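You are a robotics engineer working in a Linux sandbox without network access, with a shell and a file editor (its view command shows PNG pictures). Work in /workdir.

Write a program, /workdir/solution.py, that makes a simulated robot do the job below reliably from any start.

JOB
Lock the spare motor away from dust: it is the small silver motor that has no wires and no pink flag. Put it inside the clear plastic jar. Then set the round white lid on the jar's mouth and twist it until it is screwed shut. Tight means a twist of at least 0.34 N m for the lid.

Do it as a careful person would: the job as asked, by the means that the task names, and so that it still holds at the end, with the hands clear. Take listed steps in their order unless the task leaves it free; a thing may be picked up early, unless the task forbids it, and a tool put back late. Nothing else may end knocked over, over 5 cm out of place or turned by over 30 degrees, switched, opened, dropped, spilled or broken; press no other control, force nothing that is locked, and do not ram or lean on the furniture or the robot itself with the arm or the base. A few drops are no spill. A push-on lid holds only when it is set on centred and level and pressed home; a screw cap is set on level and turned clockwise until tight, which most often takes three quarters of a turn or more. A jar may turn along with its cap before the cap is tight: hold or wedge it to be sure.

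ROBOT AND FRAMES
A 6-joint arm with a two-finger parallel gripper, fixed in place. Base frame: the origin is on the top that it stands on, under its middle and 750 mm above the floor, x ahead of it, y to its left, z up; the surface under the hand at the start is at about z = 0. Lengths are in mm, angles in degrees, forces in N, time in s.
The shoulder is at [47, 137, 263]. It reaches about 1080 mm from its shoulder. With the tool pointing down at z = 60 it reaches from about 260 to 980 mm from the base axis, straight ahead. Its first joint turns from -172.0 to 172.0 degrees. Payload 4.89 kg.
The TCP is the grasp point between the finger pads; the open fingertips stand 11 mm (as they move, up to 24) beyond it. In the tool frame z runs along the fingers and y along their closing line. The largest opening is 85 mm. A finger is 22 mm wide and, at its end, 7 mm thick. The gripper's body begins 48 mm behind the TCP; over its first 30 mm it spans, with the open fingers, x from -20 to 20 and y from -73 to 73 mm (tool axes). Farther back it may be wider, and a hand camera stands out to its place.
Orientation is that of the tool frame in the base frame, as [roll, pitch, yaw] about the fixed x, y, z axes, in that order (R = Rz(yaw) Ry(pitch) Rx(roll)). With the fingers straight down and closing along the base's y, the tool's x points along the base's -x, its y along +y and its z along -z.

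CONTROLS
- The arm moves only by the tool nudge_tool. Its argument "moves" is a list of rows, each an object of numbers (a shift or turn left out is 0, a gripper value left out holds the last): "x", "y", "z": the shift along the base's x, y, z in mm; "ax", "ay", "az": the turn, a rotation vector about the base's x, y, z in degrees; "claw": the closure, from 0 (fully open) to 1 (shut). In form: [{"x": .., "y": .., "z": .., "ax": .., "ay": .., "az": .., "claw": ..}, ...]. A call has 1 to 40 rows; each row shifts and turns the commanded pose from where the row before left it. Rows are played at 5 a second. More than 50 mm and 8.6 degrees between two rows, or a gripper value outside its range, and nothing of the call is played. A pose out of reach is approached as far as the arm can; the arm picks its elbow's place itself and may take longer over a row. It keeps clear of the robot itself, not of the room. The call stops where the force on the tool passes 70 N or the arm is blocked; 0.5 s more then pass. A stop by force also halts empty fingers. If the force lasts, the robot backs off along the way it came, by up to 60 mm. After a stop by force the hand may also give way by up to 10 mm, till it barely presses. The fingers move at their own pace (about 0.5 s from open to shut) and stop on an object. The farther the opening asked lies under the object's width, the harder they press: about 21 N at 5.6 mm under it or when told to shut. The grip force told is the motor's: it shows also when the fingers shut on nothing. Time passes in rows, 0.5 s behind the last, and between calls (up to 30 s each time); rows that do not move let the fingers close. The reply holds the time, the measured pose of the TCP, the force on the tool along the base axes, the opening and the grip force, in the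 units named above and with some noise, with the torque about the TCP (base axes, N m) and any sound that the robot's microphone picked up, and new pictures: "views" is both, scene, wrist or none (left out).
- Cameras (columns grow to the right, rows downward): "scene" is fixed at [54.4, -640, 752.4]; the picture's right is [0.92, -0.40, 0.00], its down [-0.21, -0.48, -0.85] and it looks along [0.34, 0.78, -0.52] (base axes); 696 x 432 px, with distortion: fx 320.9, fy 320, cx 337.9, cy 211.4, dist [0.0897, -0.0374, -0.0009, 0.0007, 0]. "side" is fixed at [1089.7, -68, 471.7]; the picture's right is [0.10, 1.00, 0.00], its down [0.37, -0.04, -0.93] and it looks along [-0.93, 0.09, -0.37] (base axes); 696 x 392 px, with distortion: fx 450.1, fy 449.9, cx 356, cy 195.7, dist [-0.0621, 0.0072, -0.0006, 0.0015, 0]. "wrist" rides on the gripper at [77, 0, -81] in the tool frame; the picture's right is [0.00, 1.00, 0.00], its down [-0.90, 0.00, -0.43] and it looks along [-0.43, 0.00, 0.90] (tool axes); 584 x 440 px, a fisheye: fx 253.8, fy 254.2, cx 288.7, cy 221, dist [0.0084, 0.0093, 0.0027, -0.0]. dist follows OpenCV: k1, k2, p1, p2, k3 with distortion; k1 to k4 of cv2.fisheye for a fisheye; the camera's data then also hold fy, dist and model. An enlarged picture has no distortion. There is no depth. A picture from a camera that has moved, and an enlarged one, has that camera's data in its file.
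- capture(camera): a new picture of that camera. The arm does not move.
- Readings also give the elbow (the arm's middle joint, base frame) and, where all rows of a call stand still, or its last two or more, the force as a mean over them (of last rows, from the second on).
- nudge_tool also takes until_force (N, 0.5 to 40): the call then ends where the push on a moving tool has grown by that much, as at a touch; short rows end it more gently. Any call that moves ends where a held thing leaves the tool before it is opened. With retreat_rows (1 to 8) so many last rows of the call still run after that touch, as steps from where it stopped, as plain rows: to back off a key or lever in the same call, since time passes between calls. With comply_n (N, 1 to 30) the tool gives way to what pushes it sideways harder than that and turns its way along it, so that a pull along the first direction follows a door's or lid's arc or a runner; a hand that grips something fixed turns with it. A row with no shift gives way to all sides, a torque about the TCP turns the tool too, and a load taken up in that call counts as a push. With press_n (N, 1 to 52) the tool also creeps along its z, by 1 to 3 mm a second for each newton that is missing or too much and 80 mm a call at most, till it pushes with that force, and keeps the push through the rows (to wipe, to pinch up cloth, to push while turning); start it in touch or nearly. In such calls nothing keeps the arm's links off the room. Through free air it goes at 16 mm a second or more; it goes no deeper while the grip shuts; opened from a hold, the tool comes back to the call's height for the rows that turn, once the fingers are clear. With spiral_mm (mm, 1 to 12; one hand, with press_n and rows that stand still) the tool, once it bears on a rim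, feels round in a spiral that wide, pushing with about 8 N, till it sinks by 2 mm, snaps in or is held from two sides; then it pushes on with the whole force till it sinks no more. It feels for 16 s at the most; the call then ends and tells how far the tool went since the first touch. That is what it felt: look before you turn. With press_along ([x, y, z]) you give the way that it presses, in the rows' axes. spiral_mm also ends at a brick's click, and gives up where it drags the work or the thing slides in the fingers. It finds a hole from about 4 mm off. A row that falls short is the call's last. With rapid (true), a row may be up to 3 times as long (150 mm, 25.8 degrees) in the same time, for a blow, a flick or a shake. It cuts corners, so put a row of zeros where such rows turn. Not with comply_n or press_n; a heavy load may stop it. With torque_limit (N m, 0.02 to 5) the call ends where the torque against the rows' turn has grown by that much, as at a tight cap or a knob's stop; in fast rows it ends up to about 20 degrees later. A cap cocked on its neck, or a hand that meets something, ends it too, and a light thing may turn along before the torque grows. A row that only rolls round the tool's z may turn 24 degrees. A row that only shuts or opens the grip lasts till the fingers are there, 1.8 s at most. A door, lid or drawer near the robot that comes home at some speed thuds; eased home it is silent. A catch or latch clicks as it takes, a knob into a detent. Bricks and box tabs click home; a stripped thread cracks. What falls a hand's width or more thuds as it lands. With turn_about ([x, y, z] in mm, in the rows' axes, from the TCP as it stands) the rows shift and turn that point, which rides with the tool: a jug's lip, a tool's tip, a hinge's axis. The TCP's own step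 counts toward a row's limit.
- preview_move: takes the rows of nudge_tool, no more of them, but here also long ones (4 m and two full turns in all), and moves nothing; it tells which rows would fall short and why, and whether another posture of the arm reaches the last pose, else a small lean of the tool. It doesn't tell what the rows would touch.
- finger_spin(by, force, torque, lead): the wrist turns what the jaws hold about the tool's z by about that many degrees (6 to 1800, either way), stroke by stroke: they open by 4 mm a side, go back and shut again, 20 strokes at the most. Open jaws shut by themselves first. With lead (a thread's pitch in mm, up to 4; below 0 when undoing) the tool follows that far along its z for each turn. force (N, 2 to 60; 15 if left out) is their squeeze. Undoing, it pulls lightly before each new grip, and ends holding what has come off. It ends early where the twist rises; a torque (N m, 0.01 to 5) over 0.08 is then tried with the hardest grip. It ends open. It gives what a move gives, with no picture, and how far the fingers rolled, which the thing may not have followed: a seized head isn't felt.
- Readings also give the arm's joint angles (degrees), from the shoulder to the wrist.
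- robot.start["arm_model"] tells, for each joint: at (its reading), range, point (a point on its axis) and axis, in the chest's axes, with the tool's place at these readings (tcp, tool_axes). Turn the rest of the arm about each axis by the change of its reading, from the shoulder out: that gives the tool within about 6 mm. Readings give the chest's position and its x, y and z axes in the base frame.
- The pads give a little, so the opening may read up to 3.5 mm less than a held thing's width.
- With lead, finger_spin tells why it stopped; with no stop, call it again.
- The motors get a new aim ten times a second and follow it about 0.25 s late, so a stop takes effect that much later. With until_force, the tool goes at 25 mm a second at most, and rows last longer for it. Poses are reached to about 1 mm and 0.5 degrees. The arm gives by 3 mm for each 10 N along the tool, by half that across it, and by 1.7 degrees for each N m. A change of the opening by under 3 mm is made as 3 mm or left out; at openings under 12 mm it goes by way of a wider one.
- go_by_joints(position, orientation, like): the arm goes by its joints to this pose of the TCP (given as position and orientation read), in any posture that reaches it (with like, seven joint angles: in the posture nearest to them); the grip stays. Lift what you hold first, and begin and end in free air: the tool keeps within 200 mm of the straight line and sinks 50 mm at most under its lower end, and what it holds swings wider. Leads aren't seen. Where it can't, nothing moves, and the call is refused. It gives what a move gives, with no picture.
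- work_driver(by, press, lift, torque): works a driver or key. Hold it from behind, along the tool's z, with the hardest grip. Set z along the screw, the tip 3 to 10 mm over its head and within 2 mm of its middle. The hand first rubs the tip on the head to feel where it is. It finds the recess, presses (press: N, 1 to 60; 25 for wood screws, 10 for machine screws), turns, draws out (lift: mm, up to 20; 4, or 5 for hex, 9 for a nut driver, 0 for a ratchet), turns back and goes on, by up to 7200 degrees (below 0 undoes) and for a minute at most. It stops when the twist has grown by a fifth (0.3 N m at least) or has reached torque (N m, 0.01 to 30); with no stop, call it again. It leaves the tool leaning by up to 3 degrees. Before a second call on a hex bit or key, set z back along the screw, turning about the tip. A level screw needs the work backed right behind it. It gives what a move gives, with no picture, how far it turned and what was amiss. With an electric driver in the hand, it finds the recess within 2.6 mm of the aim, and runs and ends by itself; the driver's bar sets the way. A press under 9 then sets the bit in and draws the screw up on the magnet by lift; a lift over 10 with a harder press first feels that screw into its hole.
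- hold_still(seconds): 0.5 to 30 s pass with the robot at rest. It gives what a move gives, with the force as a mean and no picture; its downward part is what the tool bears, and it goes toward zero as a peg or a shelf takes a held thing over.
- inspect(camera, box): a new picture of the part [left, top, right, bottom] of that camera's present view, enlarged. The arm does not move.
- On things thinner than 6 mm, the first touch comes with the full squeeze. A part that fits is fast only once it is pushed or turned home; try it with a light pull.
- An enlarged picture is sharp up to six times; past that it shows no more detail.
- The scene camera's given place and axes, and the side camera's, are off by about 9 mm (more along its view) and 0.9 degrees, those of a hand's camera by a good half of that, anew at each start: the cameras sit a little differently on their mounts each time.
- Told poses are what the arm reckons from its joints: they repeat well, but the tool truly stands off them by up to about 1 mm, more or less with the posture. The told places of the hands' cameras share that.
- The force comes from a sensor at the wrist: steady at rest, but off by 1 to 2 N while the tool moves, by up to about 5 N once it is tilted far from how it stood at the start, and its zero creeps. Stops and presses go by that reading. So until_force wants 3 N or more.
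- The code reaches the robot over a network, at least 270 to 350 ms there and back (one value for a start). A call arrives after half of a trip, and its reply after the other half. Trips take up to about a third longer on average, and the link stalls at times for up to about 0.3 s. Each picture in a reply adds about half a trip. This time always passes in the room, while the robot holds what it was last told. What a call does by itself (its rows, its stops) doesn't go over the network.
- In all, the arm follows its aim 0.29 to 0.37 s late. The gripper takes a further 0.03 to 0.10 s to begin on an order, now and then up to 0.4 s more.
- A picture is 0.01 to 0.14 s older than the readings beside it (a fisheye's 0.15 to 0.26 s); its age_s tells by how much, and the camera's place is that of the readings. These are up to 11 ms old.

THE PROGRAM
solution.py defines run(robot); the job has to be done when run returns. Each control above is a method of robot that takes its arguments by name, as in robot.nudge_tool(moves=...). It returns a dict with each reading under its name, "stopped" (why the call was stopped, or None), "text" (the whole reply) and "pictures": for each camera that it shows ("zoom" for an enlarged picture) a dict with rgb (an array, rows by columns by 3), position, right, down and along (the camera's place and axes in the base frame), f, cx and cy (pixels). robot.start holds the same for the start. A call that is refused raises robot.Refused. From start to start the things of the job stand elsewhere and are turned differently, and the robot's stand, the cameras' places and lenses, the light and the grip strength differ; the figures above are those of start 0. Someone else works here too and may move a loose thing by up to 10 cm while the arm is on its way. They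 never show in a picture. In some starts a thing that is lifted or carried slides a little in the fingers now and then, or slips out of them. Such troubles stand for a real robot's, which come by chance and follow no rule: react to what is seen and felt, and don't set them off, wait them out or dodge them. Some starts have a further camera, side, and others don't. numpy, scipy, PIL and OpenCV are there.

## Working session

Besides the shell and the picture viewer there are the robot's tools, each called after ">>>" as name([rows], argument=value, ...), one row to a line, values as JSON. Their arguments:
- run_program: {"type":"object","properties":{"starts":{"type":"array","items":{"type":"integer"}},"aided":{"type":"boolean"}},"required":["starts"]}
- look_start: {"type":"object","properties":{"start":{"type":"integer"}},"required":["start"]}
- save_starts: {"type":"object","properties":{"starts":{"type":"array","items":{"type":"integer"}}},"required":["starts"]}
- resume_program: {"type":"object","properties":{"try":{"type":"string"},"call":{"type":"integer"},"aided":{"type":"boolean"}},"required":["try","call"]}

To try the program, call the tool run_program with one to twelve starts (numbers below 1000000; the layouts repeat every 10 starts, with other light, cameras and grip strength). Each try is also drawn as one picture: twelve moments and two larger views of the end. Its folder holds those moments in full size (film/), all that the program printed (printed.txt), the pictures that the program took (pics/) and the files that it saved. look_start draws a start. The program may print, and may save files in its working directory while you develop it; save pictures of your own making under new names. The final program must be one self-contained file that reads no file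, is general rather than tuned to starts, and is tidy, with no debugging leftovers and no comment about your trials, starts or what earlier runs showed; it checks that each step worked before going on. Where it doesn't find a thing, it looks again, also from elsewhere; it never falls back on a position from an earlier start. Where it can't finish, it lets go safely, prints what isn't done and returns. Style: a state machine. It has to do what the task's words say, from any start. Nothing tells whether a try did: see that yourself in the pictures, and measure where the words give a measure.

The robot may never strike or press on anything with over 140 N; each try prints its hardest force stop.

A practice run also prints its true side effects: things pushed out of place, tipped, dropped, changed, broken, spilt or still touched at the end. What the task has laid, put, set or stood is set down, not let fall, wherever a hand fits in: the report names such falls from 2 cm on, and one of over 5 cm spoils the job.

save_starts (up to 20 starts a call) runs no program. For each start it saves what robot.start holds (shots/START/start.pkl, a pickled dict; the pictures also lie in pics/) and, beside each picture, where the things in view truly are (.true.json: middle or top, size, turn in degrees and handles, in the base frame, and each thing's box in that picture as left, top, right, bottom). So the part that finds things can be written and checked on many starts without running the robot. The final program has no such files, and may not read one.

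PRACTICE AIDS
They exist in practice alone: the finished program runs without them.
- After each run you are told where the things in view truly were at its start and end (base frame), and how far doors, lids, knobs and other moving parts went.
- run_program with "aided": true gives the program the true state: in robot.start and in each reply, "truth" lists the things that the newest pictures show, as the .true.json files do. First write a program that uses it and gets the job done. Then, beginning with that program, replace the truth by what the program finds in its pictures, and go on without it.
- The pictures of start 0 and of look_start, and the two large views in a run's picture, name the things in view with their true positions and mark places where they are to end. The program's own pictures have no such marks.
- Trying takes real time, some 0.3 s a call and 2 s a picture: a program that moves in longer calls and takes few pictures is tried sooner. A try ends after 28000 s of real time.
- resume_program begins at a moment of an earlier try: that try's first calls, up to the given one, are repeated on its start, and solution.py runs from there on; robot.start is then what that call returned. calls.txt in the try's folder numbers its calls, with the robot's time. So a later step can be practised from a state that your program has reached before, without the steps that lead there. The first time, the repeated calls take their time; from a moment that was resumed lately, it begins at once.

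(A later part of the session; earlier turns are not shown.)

View /tmp/m.png

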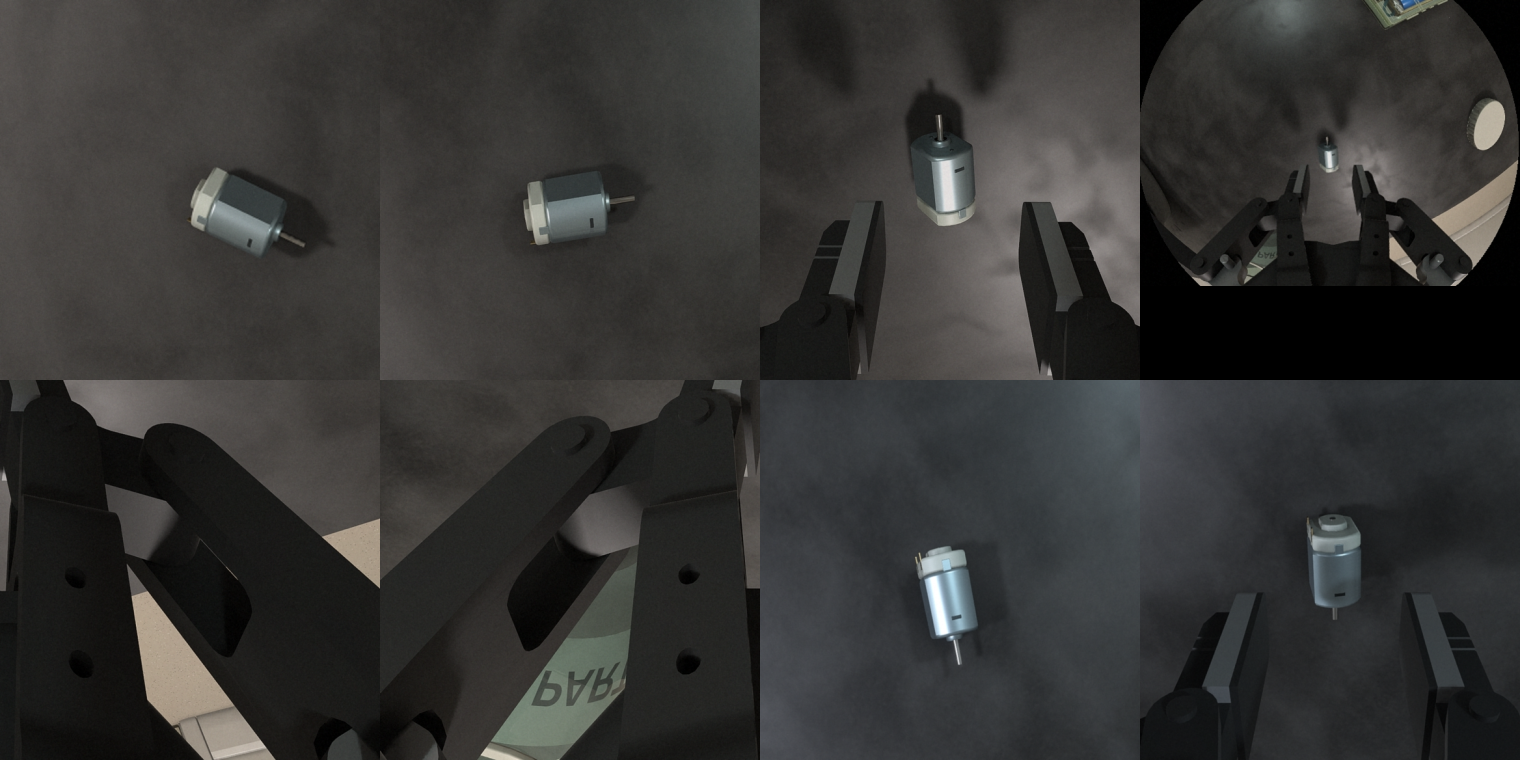

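```bash
cd /workdir; ls dev runs; cat dev/build.sh; cat dev/vision.py
```

```text
dev:
base.py
build.sh
collect.py
drop_motor.py
hand.py
job.py
log.py
mont.py
motor.py
moved.py
off.py
old
reach.py
spy.py
sum.py
t1.py
t10.py
t11.py
t12.py
t2.py
t3.py
t4.py
t5.py
t6.py
t7.py
t8.py
t9.py
vision.py

runs:
002_start0
003_start0
004_start0
005_start0
006_start0
007_start0
008_start0
009_start0
010_start0
011_start0
012_start0
013_start0
014_start0
015_start1
015_start2
015_start3
015_start4
016_start11
016_start2
016_start5
016_start6
016_start7
016_start8
016_start9
017_start0
018_start1
018_start2
018_start3
018_start4
018_start5
018_start6
018_start7
018_start8
018_start9
019_start1
019_start2
019_start3
019_start4
019_start5
019_start6
019_start7
019_start8
020_start4
021_start4
022_start4
022_start6
022_start7
022_start8
023_start20
023_start21
023_start22
023_start23
023_start24
023_start25
023_start26
023_start27
023_start28
023_start29
023_start36
023_start46
024_start24
024_start26
025_start26
026_start26
027_start25
#!/bin/bash
# usage: build.sh part1 part2 ... -> solution.py
cd /workdir/dev; cat "$@" | grep -vE '^from (vision|motor|hand|job) import' > ../solution.py
"""Put the spare motor into the jar, set the lid on and screw it tight.

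The job is a state machine (class Job). Everything is found with the hand's camera, which is first
calibrated on the lid. Lengths are in mm, angles in degrees, forces in N and torques in N m.
"""
from collections import Counter

import cv2
import numpy as np
from scipy.optimize import least_squares
from scipy.spatial.transform import Rotation

# The things; heights are over the bench.
MOTOR_WIDTH, MOTOR_HEIGHT, MOTOR_LENGTH = 20.0, 15.0, 37.0
JAR_RADIUS, JAR_HEIGHT, JAR_FLOOR = 40.0, 98.0, 4.5
RING_RADIUS, RING_HEIGHT = 32.35, 83.4
LID_RADIUS, LID_HEIGHT = 33.7, 15.0
LID_TOP_SET_ON, LID_TOP_SHUT = 104.4, 101.5
THREAD_PITCH, THREAD_TURN = 4.0, 240.0

# The robot.
FULL_OPENING = 85.0
CAMERA_BACK = 77.0
WRIST_RANGE = 168.0
SINK_PER_NEWTON = 0.3

# The way of working.
TRAVEL_HEIGHT = 150.0
SURVEYS = (((470, -50, 380), 0), ((420, -260, 330), -30), ((450, 170, 330), 20), ((680, -80, 380), 0))
MOTOR_GRIP_HEIGHT = 28.0
MOTOR_RELEASE_HEIGHTS = (72.0, 110.0)
LID_GRIP_RISE = 4.5
MOST_LID_SLIDE, MOST_LID_LEAN = 7.0, 4.0
RUN_PRESS, SEAT_TORQUE = 16.0, 0.11
TIGHTEN_PRESS, TIGHTEN_TURN, TIGHTEN_TORQUE = 56.0, 36.0, 0.44
TIGHTEN_TILT, TIGHTEN_OPENING = 76.0, 48.0
TIGHTEN_CONTACT = np.array([-11.0, 0.0, 21.5])
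MOST_VISITS = 10

UP = np.array([0.0, 0.0, 1.0])


def unit(degrees):
    angle = np.radians(degrees)
    return np.stack([np.cos(angle), np.sin(angle), np.zeros_like(angle)], -1)


def at_height(point, height):
    return np.array([point[0], point[1], height], float)


def apart(a, b):
    return float(np.hypot(a[0] - b[0], a[1] - b[1]))


def nearest(angle, to):
    return to + (angle - to + 180) % 360 - 180


def peaks(score, spacing, count):
    score = np.nan_to_num(score, nan=-1.0).astype(np.float32)
    highest = cv2.dilate(score, np.ones((2 * spacing + 1,) * 2, np.uint8))
    found = np.argwhere((score >= highest) & (score > 0))
    return [tuple(index) for index in found[np.argsort(-score[tuple(found.T)])][:count]]


class View:
    """A picture and its camera; `error` is the camera's shift and turn on its mount."""

    def __init__(self, picture, error):
        self.picture = picture
        self.colour = np.log(picture["rgb"].astype(np.float32) + 8.0)
        self.grey = self.colour.mean(axis=2)
        self.remount(error)

    def remount(self, error):
        told = np.array([self.picture[key] for key in ("right", "down", "along")], float)
        self.eye = self.picture["position"] + error[:3] @ told
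        self.axes = Rotation.from_rotvec(error[3:], degrees=True).as_matrix() @ told
        return self

    def project(self, points):
        lens = self.picture
        x, y, z = np.moveaxis((points - self.eye) @ self.axes.T, -1, 0)
        if lens.get("model") == "fisheye":
            off_axis = np.hypot(x, y) + 1e-9
            angle = np.arctan2(off_axis, z)
            gain = angle * np.polyval([*lens["dist"][3::-1], 1], angle ** 2) / off_axis
        else:
            gain = 1 / np.maximum(z, 1e-3)
        return np.stack([lens["f"] * gain * x + lens["cx"], lens.get("fy", lens["f"]) * gain * y + lens["cy"]], -1)

    def sample(self, image, points):
        """The image's values where a grid of points is seen; NaN outside the picture."""
        pixels = np.clip(self.project(points), -1e4, 1e4).astype(np.float32)
        return cv2.remap(image, pixels, None, cv2.INTER_LINEAR, borderValue=(np.nan,) * 3)

    def top_view(self, centre, half, step):
        """The brightness of the level plane through `centre` as seen from above, and each pixel's place."""
        ticks = np.arange(-half, half + step / 2, step)
        x, y = np.meshgrid(ticks, ticks, indexing="ij")
        points = np.stack([x, y, 0 * x], -1) + centre
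        coarseness = step * self.picture["f"] / np.linalg.norm(centre - self.eye)
        image = cv2.GaussianBlur(self.grey, None, 0.4 * coarseness) if coarseness > 1.5 else self.grey
        return self.sample(image, points), points


def shifted(image, offset, margin):
    """The image without its margin, moved by `offset` pixels."""
    i, j = np.rint(offset[:2]).astype(int) + margin
    size = len(image) - 2 * margin
    return image[i:i + size, j:j + size]


class Circle:
    """A thing that is known by a level circle; `place` is where its centre was last seen."""

    zoom = 62.0

    def __init__(self):
        self.place = None
        self.outline = None

    def candidates(self, view, centre, reach, count):
        step = 1.0 if reach < 150 else 1.5
        margin = int(44 / step)
        top, points = view.top_view(at_height(centre, self.height), reach + margin * step, step)
        ways = unit(np.arange(0, 360, 7.5))
        score = 0.0
        for way in ways:
            vote = self.vote(lambda out: shifted(top, (self.radius + out) * way / step, margin))
            score = score + np.nan_to_num(np.clip(vote, -0.25, 1)) / len(ways)
        score = cv2.GaussianBlur(score, None, 1.0)
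        return [points[i + margin, j + margin] for i, j in peaks(score, int(20 / step), count)]

    def trace(self, view, centre, radius, band):
        """The points of the circle that are seen within `band` of the given one."""
        step = 0.1
        radii = radius + np.arange(-band - 4, band + 4, step)
        ways = unit(np.arange(360.0))
        rays = view.sample(view.grey, centre + ways[:, None] * radii[None, :, None])
        response, contrast = self.respond(np.exp(rays.reshape(-1, 3, len(radii)).mean(axis=1)), step)
        inside = np.flatnonzero(np.abs(radii - radius) <= band)
        best = inside[np.argmax(np.nan_to_num(response[:, inside], nan=-1e3), axis=1)]
        seen = (contrast[np.arange(len(best)), best] > 0.08) & (best > inside[0]) & (best < inside[-1])
        return (centre + ways[1::3] * radii[best, None])[seen]

    def fit(self, view, guess):
        """The centre and radius of the circle near `guess` and on its level, and the points that lie on it."""
        circle = np.array([*guess[:2], self.radius])
        for band in (5.0, 2.5, 1.2):
            points = self.trace(view, at_height(circle, guess[2]), circle[2], band)
            if len(points) < 12:
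                return guess, self.radius, points

            def misfit(c):
                return np.append(np.linalg.norm(points[:, :2] - c[:2], axis=1) - c[2], 0.02 * (c[2] - self.radius))

            circle = least_squares(misfit, circle, loss="cauchy", f_scale=band / 5).x
        return at_height(circle, guess[2]), circle[2], points[np.abs(misfit(circle)[:-1]) < 0.5]

    def measure(self, view, guess):
        """Note the place if enough of a circle of the right size is seen near `guess`."""
        for candidate in self.candidates(view, guess, 25, 1):
            centre, radius, outline = self.fit(view, candidate)
            if len(outline) >= 60 and abs(radius - self.radius) < 4.5:
                self.place, self.outline = centre, outline
                return True
        return False


class Lid(Circle):
    """The lid, known by the edge of its white top."""

    name, radius, height = "lid", LID_RADIUS, LID_HEIGHT

    @staticmethod
    def vote(brightness):
        return (np.minimum(brightness(-3), brightness(-12) + 0.2) - brightness(3.5)) / 0.5

    @staticmethod
    def respond(rays, step):
        rays = cv2.GaussianBlur(rays, (0, 1), 0.2 / step)
        inner, outer = (np.roll(rays, round(out / step), axis=1) for out in (0.4, -0.4))
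        return inner - outer, 1 - outer / inner

    def pose(self, view, guess):
        """The centre and the lean of the top when it is somewhere over or under `guess`; None if it is not seen."""
        fits = [self.fit(view, guess + rise * UP) for rise in range(-6, 19, 4)]
        centre, radius, _ = max(fits, key=lambda fit: len(fit[2]))
        centre = view.eye + (centre - view.eye) * self.radius / radius
        lean = np.zeros(2)
        for band in (3.0, 1.5):
            rays = self.trace(view, centre, self.radius, band) - view.eye

            def misfit(pose):
                normal = np.append(pose[3:], 1.0)
                points = view.eye + rays * ((pose[:3] - view.eye) @ normal / (rays @ normal))[:, None]
                return np.append(np.linalg.norm(points - pose[:3], axis=1) - self.radius, 8 * pose[3:])

            best = least_squares(misfit, [*centre, *lean], loss="cauchy", f_scale=0.25, x_scale=[1, 1, 1, 0.03, 0.03])
            centre, lean = best.x[:3], best.x[3:]
        if np.sum(np.abs(best.fun) < 0.5) < 60:
            return None
        return centre, np.degrees(np.arctan(np.linalg.norm(lean)))


class Jar(Circle):
    """The clear jar, known by the white ring round its neck."""

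    name, radius, height = "jar", RING_RADIUS, RING_HEIGHT

    @staticmethod
    def vote(brightness):
        return (brightness(0) - np.maximum(brightness(-4.5), brightness(4.5))) / 0.2

    @staticmethod
    def respond(rays, step):
        rays = cv2.GaussianBlur(rays, (0, 1), 0.8 / step)
        inner, outer = (np.roll(rays, round(out / step), axis=1) for out in (3.2, -3.2))
        return rays - (inner + outer) / 2, 1 - np.maximum(inner, outer) / rays

    def is_empty(self, view):
        """Whether nothing bright lies on the floor, as seen through the mouth."""
        top, points = view.top_view(at_height(self.place, JAR_FLOOR + 10), 36, 1.0)
        floor = np.linalg.norm(points[..., :2] - self.place[:2], axis=-1) < 36
        bright = np.uint8(floor & (top > np.nanmedian(top[floor]) + 0.35))
        return cv2.morphologyEx(bright, cv2.MORPH_OPEN, np.ones((3, 3))).sum() < 60


class Motor:
    """The spare motor; `place` is the middle of its flat top and `yaw` the way that its shaft points."""

    name, height, zoom = "spare motor", MOTOR_HEIGHT, 55.0
    BENCH, SIDE, TOP, CAP, SHAFT = PARTS = range(1, 6)

    def __init__(self):
        self.place = None
        self.yaw = 0.0

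    def candidates(self, view, centre, reach, count):
        """Small bright things with bare bench round them."""
        step, margin = 1.5, 20
        top, points = view.top_view(at_height(centre, self.height - 4), reach + margin * step, step)
        core = shifted(cv2.GaussianBlur(top, None, 4 / step), np.zeros(2), margin)
        soft = cv2.GaussianBlur(top, None, 2 / step)
        around = np.array([shifted(soft, 23 * way / step, margin) for way in unit(np.arange(0, 360, 22.5))])
        score = core - around.mean(axis=0) - 2 * around.std(axis=0)
        return [points[i + margin, j + margin] + 4 * UP for i, j in peaks(score, int(18 / step), count)]

    def stencil(self, eye, yaw, step, half):
        """Labels of the motor's parts and the bench round it, as seen from `eye` on the level of its top."""
        circle = 10 * unit(np.arange(0, 360, 15))[:, :2]
        section = np.clip(circle, [-10, -7.5], [10, 7.5])
        parts = [(self.CAP, -14.5, -12.5, 0.5 * section), (self.CAP, -12.5, -7.5, section),
                 (self.SIDE, -7.5, 12.5, section), (self.SHAFT, 12.5, 22.5, 0.1 * circle)]
        along = eye @ unit(yaw)
        parts.sort(key=lambda part: -abs(np.clip(along, part[1], part[2]) - along))
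        parts.append((self.TOP, -7.2, 11.8, [(-6.4, 7.5), (6.4, 7.5)]))
        labels = np.zeros((2 * half + 1,) * 2, np.uint8)
        axes = np.array([unit(yaw), unit(yaw + 90), UP])
        for label, start, end, outline in parts:
            corners = np.array([[x, y, z - 7.5] for x in (start, end) for y, z in outline]) @ axes
            seen = eye + (corners - eye) * eye[2] / (eye[2] - corners[:, 2:])
            hull = cv2.convexHull(np.rint((seen[:, 1::-1] / step + half) * 16).astype(np.int32))
            cv2.fillConvexPoly(labels, hull, label, shift=4)
        gap = cv2.distanceTransform((labels == 0).astype(np.uint8), cv2.DIST_L2, 3) * step
        labels[(labels == 0) & (gap < 6)] = self.BENCH
        return labels

    def match(self, view, centre, reach, yaws, step):
        """The share of the picture's variance that the stencil explains at best, with that place and yaw."""
        half = int(38 / step)
        top, points = view.top_view(centre, reach + half * step, step)
        top = np.maximum(np.nan_to_num(top - np.nanmedian(top)), -0.15)
        best = (-1.0, centre, 0.0)
        for yaw in yaws:
            labels = self.stencil(view.eye - centre, yaw, step, half)
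            masks = np.float32([labels == part for part in self.PARTS])
            area = masks.sum(axis=(1, 2))[:, None, None] + 1e-3
            mean = np.array([cv2.matchTemplate(top, mask, cv2.TM_CCORR) for mask in masks]) / area
            overall = (mean * area).sum(axis=0) / area.sum()
            variance = cv2.matchTemplate(top ** 2, masks.sum(axis=0), cv2.TM_CCORR) / area.sum() - overall ** 2
            explained = (area * (mean - overall) ** 2).sum(axis=0) / area.sum()
            cap_is_white = np.clip((mean[self.CAP - 1] - mean[self.BENCH - 1]) / 0.3, 0, 1)
            score = cap_is_white * explained / (variance + 0.005)
            i, j = np.unravel_index(np.argmax(score), score.shape)
            if score[i, j] > best[0]:
                best = (float(score[i, j]), points[i + half, j + half], float(yaw))
        return best

    def fit(self, view, guess, reach):
        _, place, yaw = self.match(view, guess, reach, np.arange(0, 360, 10), 1.0)
        return self.match(view, place, 4.0, yaw + np.add.outer([0, 180], np.arange(-8, 9, 2)).ravel(), 0.4)

    @staticmethod
    def has_flag(view, place):
        """Whether a small pink patch lies at the motor."""
        half = 45
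        _, points = view.top_view(place - 6 * UP, half, 1.0)
        colour = view.sample(view.colour, points)
        red, green, blue = np.moveaxis(np.nan_to_num(colour - np.nanmedian(colour, axis=(0, 1))), -1, 0)
        pink = np.uint8((red - green > 0.08) & (blue - green > -0.04) & (green > 0.3))
        _, _, stats, middles = cv2.connectedComponentsWithStats(cv2.morphologyEx(pink, cv2.MORPH_OPEN, np.ones((3, 3))))
        areas = stats[1:, cv2.CC_STAT_AREA]
        return bool(np.any((areas > 20) & (areas < 150) & (np.linalg.norm(middles[1:] - half, axis=1) < 30)))

    def measure(self, view, guess):
        """Note the place if a motor with no flag is seen near `guess`."""
        score, place, yaw = self.fit(view, at_height(guess, self.height), 20)
        as_before = self.place is not None and apart(place, self.place) < 4 and abs(unit(yaw) @ unit(self.yaw)) > 0.99
        if score < (0.4 if as_before else 0.66) or self.has_flag(view, place):
            return False
        self.place, self.yaw = place, yaw
        return True


def fit_mount(sightings, centre, radius):
    """The camera's error on its mount, from one level circle seen from several poses, and the worst misfit."""
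    rays = [(outline - view.eye) @ view.axes.T for view, outline in sightings]

    def misfits(guess):
        for (view, _), ray in zip(sightings, rays):
            ray = ray @ view.remount(guess[:6]).axes
            outline = view.eye + ray * (centre[2] - view.eye[2]) / ray[:, 2:]
            yield np.linalg.norm(outline[:, :2] - guess[6:], axis=1) - radius

    usual = np.array([5, 5, 10, 0.7, 0.7, 0.7])
    best = least_squares(lambda guess: np.concatenate([*misfits(guess), guess[:6] / usual]),
                         [0] * 6 + [*centre[:2]], loss="soft_l1", f_scale=0.5).x
    return best[:6], max(np.median(np.abs(misfit)) for misfit in misfits(best))
```

```bash
cd /workdir; cat dev/hand.py; cat dev/spy.py
```

```text
from vision import *


def attitude(yaw, tilt=0.0):
    """The tool pointing down, leant by `tilt` about its closing line and turned by `yaw`."""
    return Rotation.from_euler("yz", [180 + tilt, yaw], degrees=True)


def arm_heading(position):
    """The yaw at which the wrist's last joint is in the middle of its range, over this position."""
    radius = max(np.hypot(*position[:2]), 200.0)
    return np.degrees(np.arctan2(position[1], position[0]) - np.arcsin(135 / radius))


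class Slipped(Exception):
    """What the hand held has left its fingers."""


class Hand:
    """The arm, its gripper and its camera."""

    def __init__(self, robot):
        self.robot = robot
        self.note(robot.start)
        self.lens = dict(robot.start["pictures"]["wrist"])
        self.camera_axes = {key: self.rotation.inv().apply(self.lens[key]) for key in ("right", "down", "along")}
        self.camera_place = self.rotation.inv().apply(self.lens["position"] - self.position)
        self.mount_error = np.zeros(6)
        self.held_width = None

    def note(self, reading):
        self.position = np.array(reading["position"], float)
        self.rotation = Rotation.from_euler("xyz", reading["orientation"], degrees=True)
        self.opening = reading["opening"]
        self.support = reading["contact_force"][2]
        self.stopped = reading["stopped"]
        joints = reading["joint angles"]
        closing_line, pointing = self.rotation.apply([[0, 1, 0], [0, 0, 1]])
        self.yaw = nearest(np.degrees(np.arctan2(-closing_line[0], closing_line[1])), joints[0] - joints[-1])
        self.tilt = np.degrees(np.arctan2(-pointing @ unit(self.yaw), -pointing[2]))

    def play(self, rows, **options):
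        """Play the rows; True if they ran to their end."""
        for first in range(0, len(rows), 40):
            self.note(self.robot.nudge_tool(moves=rows[first:first + 40], **options))
            if self.held_width is not None and abs(self.opening - self.held_width) > 4:
                self.held_width = None
                raise Slipped
            if self.stopped:
                return False
        return True

    def move(self, position, yaw=None, tilt=0.0, step=45.0, **options):
        """Go there along a straight line; True if nothing ended the move early."""
        yaw = self.yaw if yaw is None else yaw
        shift = np.asarray(position, float) - self.position
        amiss = (attitude(self.yaw, self.tilt).inv() * self.rotation).as_rotvec()
        swing = np.hypot(yaw - self.yaw, tilt - self.tilt) + np.degrees(np.linalg.norm(amiss))
        count = int(max(np.linalg.norm(shift) / step, swing / 8.4)) + 1
        rows, before = [], self.rotation
        for share in np.arange(1, count + 1) / count:
            after = attitude(self.yaw + share * (yaw - self.yaw), self.tilt + share * (tilt - self.tilt))
            after = after * Rotation.from_rotvec(amiss * (1 - share))
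            turn = (after * before.inv()).as_rotvec(degrees=True)
            rows.append(dict(zip(("x", "y", "z", "ax", "ay", "az"), map(float, [*shift / count, *turn]))))
            before = after
        return self.play(rows + ([] if options else [{}]), **options)

    def rise(self, height=TRAVEL_HEIGHT):
        """Go straight up; True once the hand is at least that high."""
        for _ in range(3):
            if self.position[2] < height - 3:
                self.move(at_height(self.position, height), tilt=self.tilt, step=30)
        return self.position[2] >= height - 3

    def travel(self, position, yaw):
        """Go there over everything on the bench, and sink with care; True on arrival."""
        if (apart(position, self.position) > 45 or abs(yaw - self.yaw) > 20) and not self.rise():
            return False
        level = max(position[2], min(self.position[2], TRAVEL_HEIGHT))
        if not self.move(at_height(position, level), yaw):
            return False
        if level > position[2] + 3:
            return not self.feel_down(position, force=8, step=5) and self.play([{}])
        return self.move(position, yaw)

    def feel_down(self, position, force=4.0, step=4.0):
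        """Sink gently to the position; True if something was touched on the way."""
        return not self.move(position, tilt=self.tilt, step=step, until_force=force)

    def feel_round(self):
        """Bear on a rim and search round it till what is held sinks in."""
        self.play([{}] * 3, press_n=8, spiral_mm=4)

    def press(self, force):
        """Press on what the tool touches; True once it does so with about this force."""
        for _ in range(5):
            missing = force - self.support
            if abs(missing) < 3.5:
                return True
            depth = float(np.clip(0.8 * SINK_PER_NEWTON * missing, -8, 8))
            if not self.play([{"z": -depth / 4}] * 4 + [{}]):
                return False
        return abs(force - self.support) < 6

    def set_opening(self, width):
        self.held_width = None
        self.play([{"claw": float(np.clip(1 - width / FULL_OPENING, 0, 1))}, {}])

    def grip(self, least, most):
        """Shut the fingers; True if they stop on something between these widths, else they open again."""
        before = self.opening
        self.set_opening(0)
        if not least - 4 < self.opening < most + 4:
            self.set_opening(before)
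            return False
        self.held_width = self.opening
        return True

    def look(self, target=None, half=None):
        """The camera's whole picture, or an enlarged one that spans `half` mm round `target`."""
        if target is not None:
            self.lens.update({key: self.rotation.apply(axis) for key, axis in self.camera_axes.items()},
                             position=self.position + self.rotation.apply(self.camera_place))
            whole = View(self.lens, self.mount_error)
            size = self.lens["f"] * half / np.linalg.norm(target - whole.eye)
            corners = whole.project(target) + [[-size], [size]]
            box = np.clip(corners, 0, whole.grey.shape[::-1]).astype(int)
            if np.min(box[1] - box[0]) > 20:
                reply = self.robot.inspect(camera="wrist", box=box.ravel().tolist())
                return View(reply["pictures"]["zoom"], self.mount_error)
        return View(self.robot.capture(camera="wrist")["pictures"]["wrist"], self.mount_error)


import pickle


class Spy:
    """Development wrapper: logs calls and saves pictures with the truth."""

    def __init__(self, robot):
        self.robot, self.start, self.Refused = robot, robot.start, robot.Refused
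        self.n, self.truth, self.tag, self.last = 0, {}, 'pic', robot.start
        self.log = open('log.txt', 'w'); self.seen = {}
        self.keep(robot.start)

    def keep(self, r):
        tr = r.get('truth')
        if tr:
            for t in (tr['things'] if isinstance(tr, dict) and 'things' in tr else tr):
                if isinstance(t, dict):
                    self.truth[t['name']] = t

    def __getattr__(self, name):
        def call(**k):
            r = getattr(self.robot, name)(**k)
            self.keep(r)
            self.n += 1
            if 'position' in r:
                self.last = r
                o = {a: b for a, b in k.items() if a not in ('moves', 'turn_about')}
                print(self.n, self.tag, name, len(k.get('moves', [])), o, 't', r['time'], 'p', r['position'], 'o', r['orientation'], 'F', r['contact_force'], 'Tz', r['wrist_torque'][2], 'w', r['opening'], r['grip_force'], 'j6', r['joint angles'][-1], r['stopped'] or '', '| ' + r['text'][r['text'].find('ound') - 1:][:100] if 'ound' in r['text'] else '', file=self.log, flush=True)
            if r.get('pictures') and self.truth:
                now = {n: (self.truth[n]['centre'], self.truth[n]['yaw'], self.truth[n].get('tilt')) for n in ('parts jar', 'lid', 'spare motor') if n in self.truth}
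                ch = {n: v for n, v in now.items() if self.seen.get(n) != v}
                self.seen = now
                if ch:
                    print(self.n, self.tag, 'TRUTH', ch, file=self.log, flush=True)
            for pic in (r.get('pictures') or {}).values():
                pickle.dump(dict(pic=pic, last={a: b for a, b in self.last.items() if a != 'pictures'}, truth=self.truth, args=k), open(f'd{self.n:03d}_{self.tag}.pkl', 'wb'))
            return r
        return call


def wrap():
    global run, print
    import builtins, sys
    inner = run
    spy = [None]

    def logged(*a, **k):
        if 'file' in k or spy[0] is None:
            return builtins.print(*a, **k)
        if a and a[0] == 'state:':
            spy[0].tag = a[1].replace(' ', '_')
        builtins.print('##', *a, file=spy[0].log, flush=True)
        if a and (a[0] == 'done' or str(a[0]).startswith('not')):
            builtins.print(*a)

    def outer(robot):
        np.set_printoptions(precision=1, suppress=True)
        spy[0] = Spy(robot)
        inner(spy[0])
        S = spy[0]
        if S.truth:
            S.tag = 'final'; S.capture(camera='wrist')
            J, L, M = (S.truth.get(n) for n in ('parts jar', 'lid', 'spare motor'))
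            logged('FINAL', J['centre'], J['yaw'], L['centre'], L['yaw'], L.get('tilt'), M['centre'])
    run, print = outer, logged


wrap()
```

```bash
cd /workdir; cat dev/job.py
```

```text
from hand import *


class Job:
    """The state machine: each state is a method that returns the next state, or None at the end."""

    FAILINGS = ("the motor is not in the jar", "the lid is not on the jar", "the lid is not screwed tight")
    MOTOR_OUT, LID_OFF, LID_LOOSE, DONE = range(4)

    def __init__(self, robot):
        self.hand = Hand(robot)
        self.motor, self.jar, self.lid = Motor(), Jar(), Lid()
        self.progress = self.MOTOR_OUT
        self.picked_at = None
        self.lid_turn = 0.0

    def run(self):
        visits = Counter()
        state = self.calibrate
        while state is not None and visits[self.give_up] < 3:
            if visits[state] >= MOST_VISITS or visits[self.give_up]:
                state = self.give_up
            visits[state] += 1
            print("state:", state.__name__.replace("_", " "))
            try:
                state = state()
            except Slipped:
                state = self.put_back
            except (self.hand.robot.Refused, ValueError, cv2.error) as trouble:
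                print("step failed:", trouble)
        undone = self.FAILINGS[self.progress:]
        print("not done: " + ", ".join(undone) if undone else "done")

    # Finding things

    def spot(self, thing, centre, reach):
        """Measure the thing if it shows within reach of the centre."""
        for guess in thing.candidates(self.hand.look(), centre, reach, 4):
            if thing.measure(self.hand.look(guess, thing.zoom), guess):
                return True
        return False

    def search(self, thing):
        """Look for the thing all over the bench, from one viewpoint after another."""
        for position, yaw in SURVEYS:
            if self.hand.travel(np.array(position, float), yaw) and self.spot(thing, np.array(position), 400):
                return True
        print("not found:", thing.name)
        return False

    def see(self, thing):
        """Measure the thing from where the hand is: at its last place, else wherever it shows near there."""
        return thing.measure(self.hand.look(thing.place, thing.zoom), thing.place) or self.spot(thing, thing.place, 160)

    def approach(self, thing, height, yaw, beyond=0.0):
        """Bring the hand over the thing, or so far beyond it; True if a look finds it where it was expected."""
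        expected = thing.place
        arrived = self.hand.travel(at_height(expected + beyond * unit(yaw), height), yaw)
        return arrived and self.see(thing) and apart(thing.place, expected) < 5

    def locate(self, thing):
        """Find the thing and measure it with the camera straight above it."""
        def look_down():
            for _ in range(3):
                expected = thing.place
                if self.approach(thing, TRAVEL_HEIGHT, arm_heading(expected), CAMERA_BACK):
                    return True
                if thing.place is expected:
                    return False
            return False

        return (thing.place is not None and look_down()) or (self.search(thing) and look_down())

    def locate_lid(self, height):
        self.lid.height = height
        self.lid.place = at_height(self.lid.place, height)
        return self.locate(self.lid)

    def held_lid(self):
        """The centre of the held lid's top and its lean, or None."""
        guess = self.hand.position - LID_GRIP_RISE * UP
        return self.lid.pose(self.hand.look(guess, 55), guess)

    def held_lid_is_on(self):
        pose = self.held_lid()
        return pose is not None and LID_TOP_SHUT - 2.5 < pose[0][2] < LID_TOP_SET_ON + 3

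    # Handling things

    def jar_gap(self, place, yaw, opening):
        """The room between the jar and a hand that reaches down to this place."""
        ahead, aside = np.array([unit(yaw), unit(yaw + 90)]) @ (self.jar.place - place)
        to_fingers = np.hypot(max(abs(ahead) - 20, 0), max(abs(aside) - 46 - opening / 3, 0))
        to_camera = np.hypot(ahead + CAMERA_BACK, aside) - 28
        return min(to_fingers, to_camera) - JAR_RADIUS

    def grip_yaw(self, place, yaws, opening):
        """Of these yaws, the handiest that keeps clear of the jar; None if there is none."""
        heading = arm_heading(place)
        clear = [nearest(yaw, heading) for yaw in yaws if self.jar_gap(place, yaw, opening) > 3]
        return min((yaw for yaw in clear if abs(yaw - heading) < WRIST_RANGE), key=lambda yaw: abs(yaw - heading),
                   default=None)

    def grasp(self, position, least, most):
        """Sink to the position and grip; True if something of about this width is held."""
        hand = self.hand
        if hand.feel_down(position) or not hand.grip(least, most):
            hand.rise()
            return False
        return True

    def set_down(self):
        """Lower whatever the fingers hold to the bench where it was picked up, let go and rise."""
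        hand = self.hand
        if self.picked_at is not None and hand.opening > 6:
            if hand.travel(at_height(self.picked_at, 60), arm_heading(self.picked_at)):
                hand.feel_down(at_height(self.picked_at, 10))
        self.picked_at = None
        hand.set_opening(hand.opening + 16)
        hand.rise()

    # States

    def calibrate(self):
        """Find how the camera sits on its mount, from the lid as seen with the hand turned all round."""
        hand, lid = self.hand, self.lid
        hand.set_opening(FULL_OPENING)
        if not self.search(lid):
            return self.calibrate
        heading, sightings = arm_heading(lid.place), []
        for turn, height, beyond in ((0, 230, CAMERA_BACK), (-110, 230, 0), (-110, 150, 0), (0, 150, 0), (110, 150, 0)):
            hand.travel(at_height(lid.place + beyond * unit(heading + turn), height), heading + turn)
            view = hand.look(lid.place, lid.zoom)
            if not lid.measure(view, lid.place):
                return self.calibrate
            sightings.append((view, lid.outline))
        error, misfit = fit_mount(sightings, lid.place, lid.radius)
        if misfit > 0.5:
            return self.calibrate
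        hand.mount_error = error
        return self.find_things

    def find_things(self):
        return self.pick_motor if self.search(self.jar) and self.search(self.motor) else self.find_things

    def pick_motor(self):
        """Grip the motor across its can or, where the jar is in the way, from the side away from the jar."""
        hand, motor, jar = self.hand, self.motor, self.jar
        if not self.locate(motor) or apart(motor.place, jar.place) < JAR_RADIUS:
            return self.check_motor
        opening, offset = MOTOR_WIDTH + 16, 2 * unit(motor.yaw)
        yaw = self.grip_yaw(motor.place + offset, (motor.yaw, motor.yaw + 180), opening)
        if yaw is None:
            inward = jar.place - motor.place
            yaw = nearest(np.degrees(np.arctan2(inward[1], inward[0])), arm_heading(motor.place))
            opening, offset = MOTOR_LENGTH + 18, min(self.jar_gap(motor.place, yaw, 0) - 2, 0) * unit(yaw)
        hand.set_opening(opening)
        if not self.approach(motor, 65, yaw, offset @ unit(yaw)):
            return self.pick_motor
        if not self.grasp(at_height(motor.place + offset, MOTOR_GRIP_HEIGHT), MOTOR_HEIGHT, MOTOR_LENGTH):
            return self.pick_motor
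        self.picked_at = hand.position
        hand.rise()
        return self.put_motor

    def put_motor(self):
        """Reach into the jar till the fingers meet its mouth, and let go there."""
        hand, jar = self.hand, self.jar
        if not (self.locate(jar) and self.approach(jar, 136, arm_heading(jar.place))):
            return self.put_motor
        deepest, highest = MOTOR_RELEASE_HEIGHTS
        if not hand.feel_down(at_height(jar.place, deepest)) or hand.position[2] > highest:
            hand.rise()
            return self.put_motor
        width = hand.held_width
        for _ in range(3):
            hand.play([{"z": 2.5}])
            hand.set_opening(width + 4)
            hand.set_opening(width - 6)
            if hand.opening < width - 4:
                self.picked_at = None
                hand.rise()
                return self.check_motor
        hand.grip(width, width)
        hand.rise()
        return self.put_back

    def check_motor(self):
        """Look down into the jar for the motor."""
        jar = self.jar
        if not self.locate(jar):
            return self.check_motor
        if jar.is_empty(self.hand.look(at_height(jar.place, JAR_FLOOR), 60)):
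            self.motor.place = None
            return self.pick_motor
        self.progress = self.LID_OFF
        return self.pick_lid

    def pick_lid(self):
        hand, lid = self.hand, self.lid
        hand.set_opening(FULL_OPENING)
        if not self.locate_lid(LID_HEIGHT):
            lid.place = self.jar.place
            return self.run_down
        yaw = self.grip_yaw(lid.place, np.arange(0, 360, 10), FULL_OPENING)
        if yaw is None or not self.approach(lid, 55, yaw):
            return self.pick_lid
        if not self.grasp(lid.place + LID_GRIP_RISE * UP, 2 * LID_RADIUS, 2 * LID_RADIUS):
            return self.pick_lid
        self.picked_at = hand.position
        hand.rise()
        return self.set_lid

    def set_lid(self):
        """Measure the jar and the held lid, and lower the one on the other."""
        hand, jar = self.hand, self.jar
        if not self.approach(jar, 134, arm_heading(jar.place), 40):
            self.locate(jar)
            return self.set_lid
        pose = self.held_lid()
        if pose is None or pose[1] > MOST_LID_LEAN or pose[0][2] - hand.position[2] > MOST_LID_SLIDE - LID_GRIP_RISE:
            return self.put_back
        target = at_height(jar.place, LID_TOP_SET_ON) + hand.position - pose[0]
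        print("held", pose[0] - hand.position, round(pose[1], 1))
        hand.travel(target + 18 * UP, hand.yaw)
        touched = hand.feel_down(target - 3.5 * UP, step=2.5)
        print("lid touch", touched, hand.position - target)
        if touched and not self.held_lid_is_on():
            hand.feel_round()
            print("spiral", hand.position - target)
            touched = self.held_lid_is_on()
        if not touched:
            hand.rise()
            return self.set_lid
        self.lid.place, self.lid_turn, self.picked_at = jar.place, 0.0, None
        self.progress = self.LID_LOOSE
        hand.set_opening(FULL_OPENING)
        hand.rise()
        return self.run_down

    def put_back(self):
        """Start afresh with a thing that has slipped or slid."""
        self.set_down()
        return (self.check_motor, self.pick_lid, self.run_down)[self.progress]

    def run_down(self):
        """Turn the lid clockwise down its thread, pressing so that the jar stays, until it seats."""
        hand, lid = self.hand, self.lid
        hand.set_opening(FULL_OPENING)
        if not self.locate_lid(LID_TOP_SET_ON):
            self.progress = self.LID_OFF
            return self.pick_lid
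        self.progress = self.LID_LOOSE
        grip_height = LID_TOP_SET_ON + LID_GRIP_RISE
        if not self.approach(lid, 140, arm_heading(lid.place) + 150):
            return self.run_down
        if not self.grasp(at_height(lid.place, grip_height), 2 * LID_RADIUS, 2 * LID_RADIUS):
            return self.run_down
        hand.press(RUN_PRESS)
        start, step = hand.yaw, 8.0
        count = int((start - arm_heading(hand.position) + WRIST_RANGE) / step)
        ran_free = hand.play([{"az": -step, "z": -THREAD_PITCH * step / 360}] * count, torque_limit=SEAT_TORQUE)
        self.lid_turn += start - hand.yaw
        print("turned", round(start - hand.yaw), ran_free)
        hand.set_opening(FULL_OPENING)
        hand.rise()
        return self.run_down if ran_free or self.lid_turn < THREAD_TURN - 10 else self.tighten

    def tighten(self):
        """Lay the fingers on the lid and press, so that the bench holds the jar; turn, then prove the torque."""
        hand, lid = self.hand, self.lid
        hand.set_opening(TIGHTEN_OPENING)
        if not self.locate_lid(LID_TOP_SHUT):
            return self.run_down
        yaw = arm_heading(lid.place) + 25
        on_lid = lid.place - attitude(yaw, TIGHTEN_TILT).apply(TIGHTEN_CONTACT)
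        hand.move(on_lid + 45 * UP, yaw, TIGHTEN_TILT)
        tight = False
        if hand.feel_down(on_lid - 4 * UP, force=6) and hand.position[2] < on_lid[2] + 6:
            print("tighten touch", hand.position - on_lid)
            if hand.press(TIGHTEN_PRESS) and self.twist(TIGHTEN_TURN) and hand.press(TIGHTEN_PRESS):
                hand.play([{}] * 5)
                start = hand.yaw
                tight = not self.twist(10, torque_limit=TIGHTEN_TORQUE)
                print("proof", tight, round(start - hand.yaw, 1))
        hand.rise(190)
        hand.move(at_height(lid.place + CAMERA_BACK * unit(yaw - 25), 200), yaw - 25)
        return self.check_lid if tight else self.tighten

    def twist(self, angle, **options):
        """Turn the fingers that lie on the lid clockwise about its axis; True if the whole turn was made."""
        pivot = self.hand.rotation.apply(TIGHTEN_CONTACT).tolist()
        return self.hand.play([{"az": -2.0}] * int(angle / 2), turn_about=pivot, **options)

    def check_lid(self):
        """See that the shut jar stands, and leave the hand well clear of it."""
        if not self.locate_lid(LID_TOP_SHUT):
            return self.run_down
        self.progress = self.DONE
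        self.hand.rise(250)
        return None

    def give_up(self):
        self.set_down()
        return None


def run(robot):
    Job(robot).run()
```

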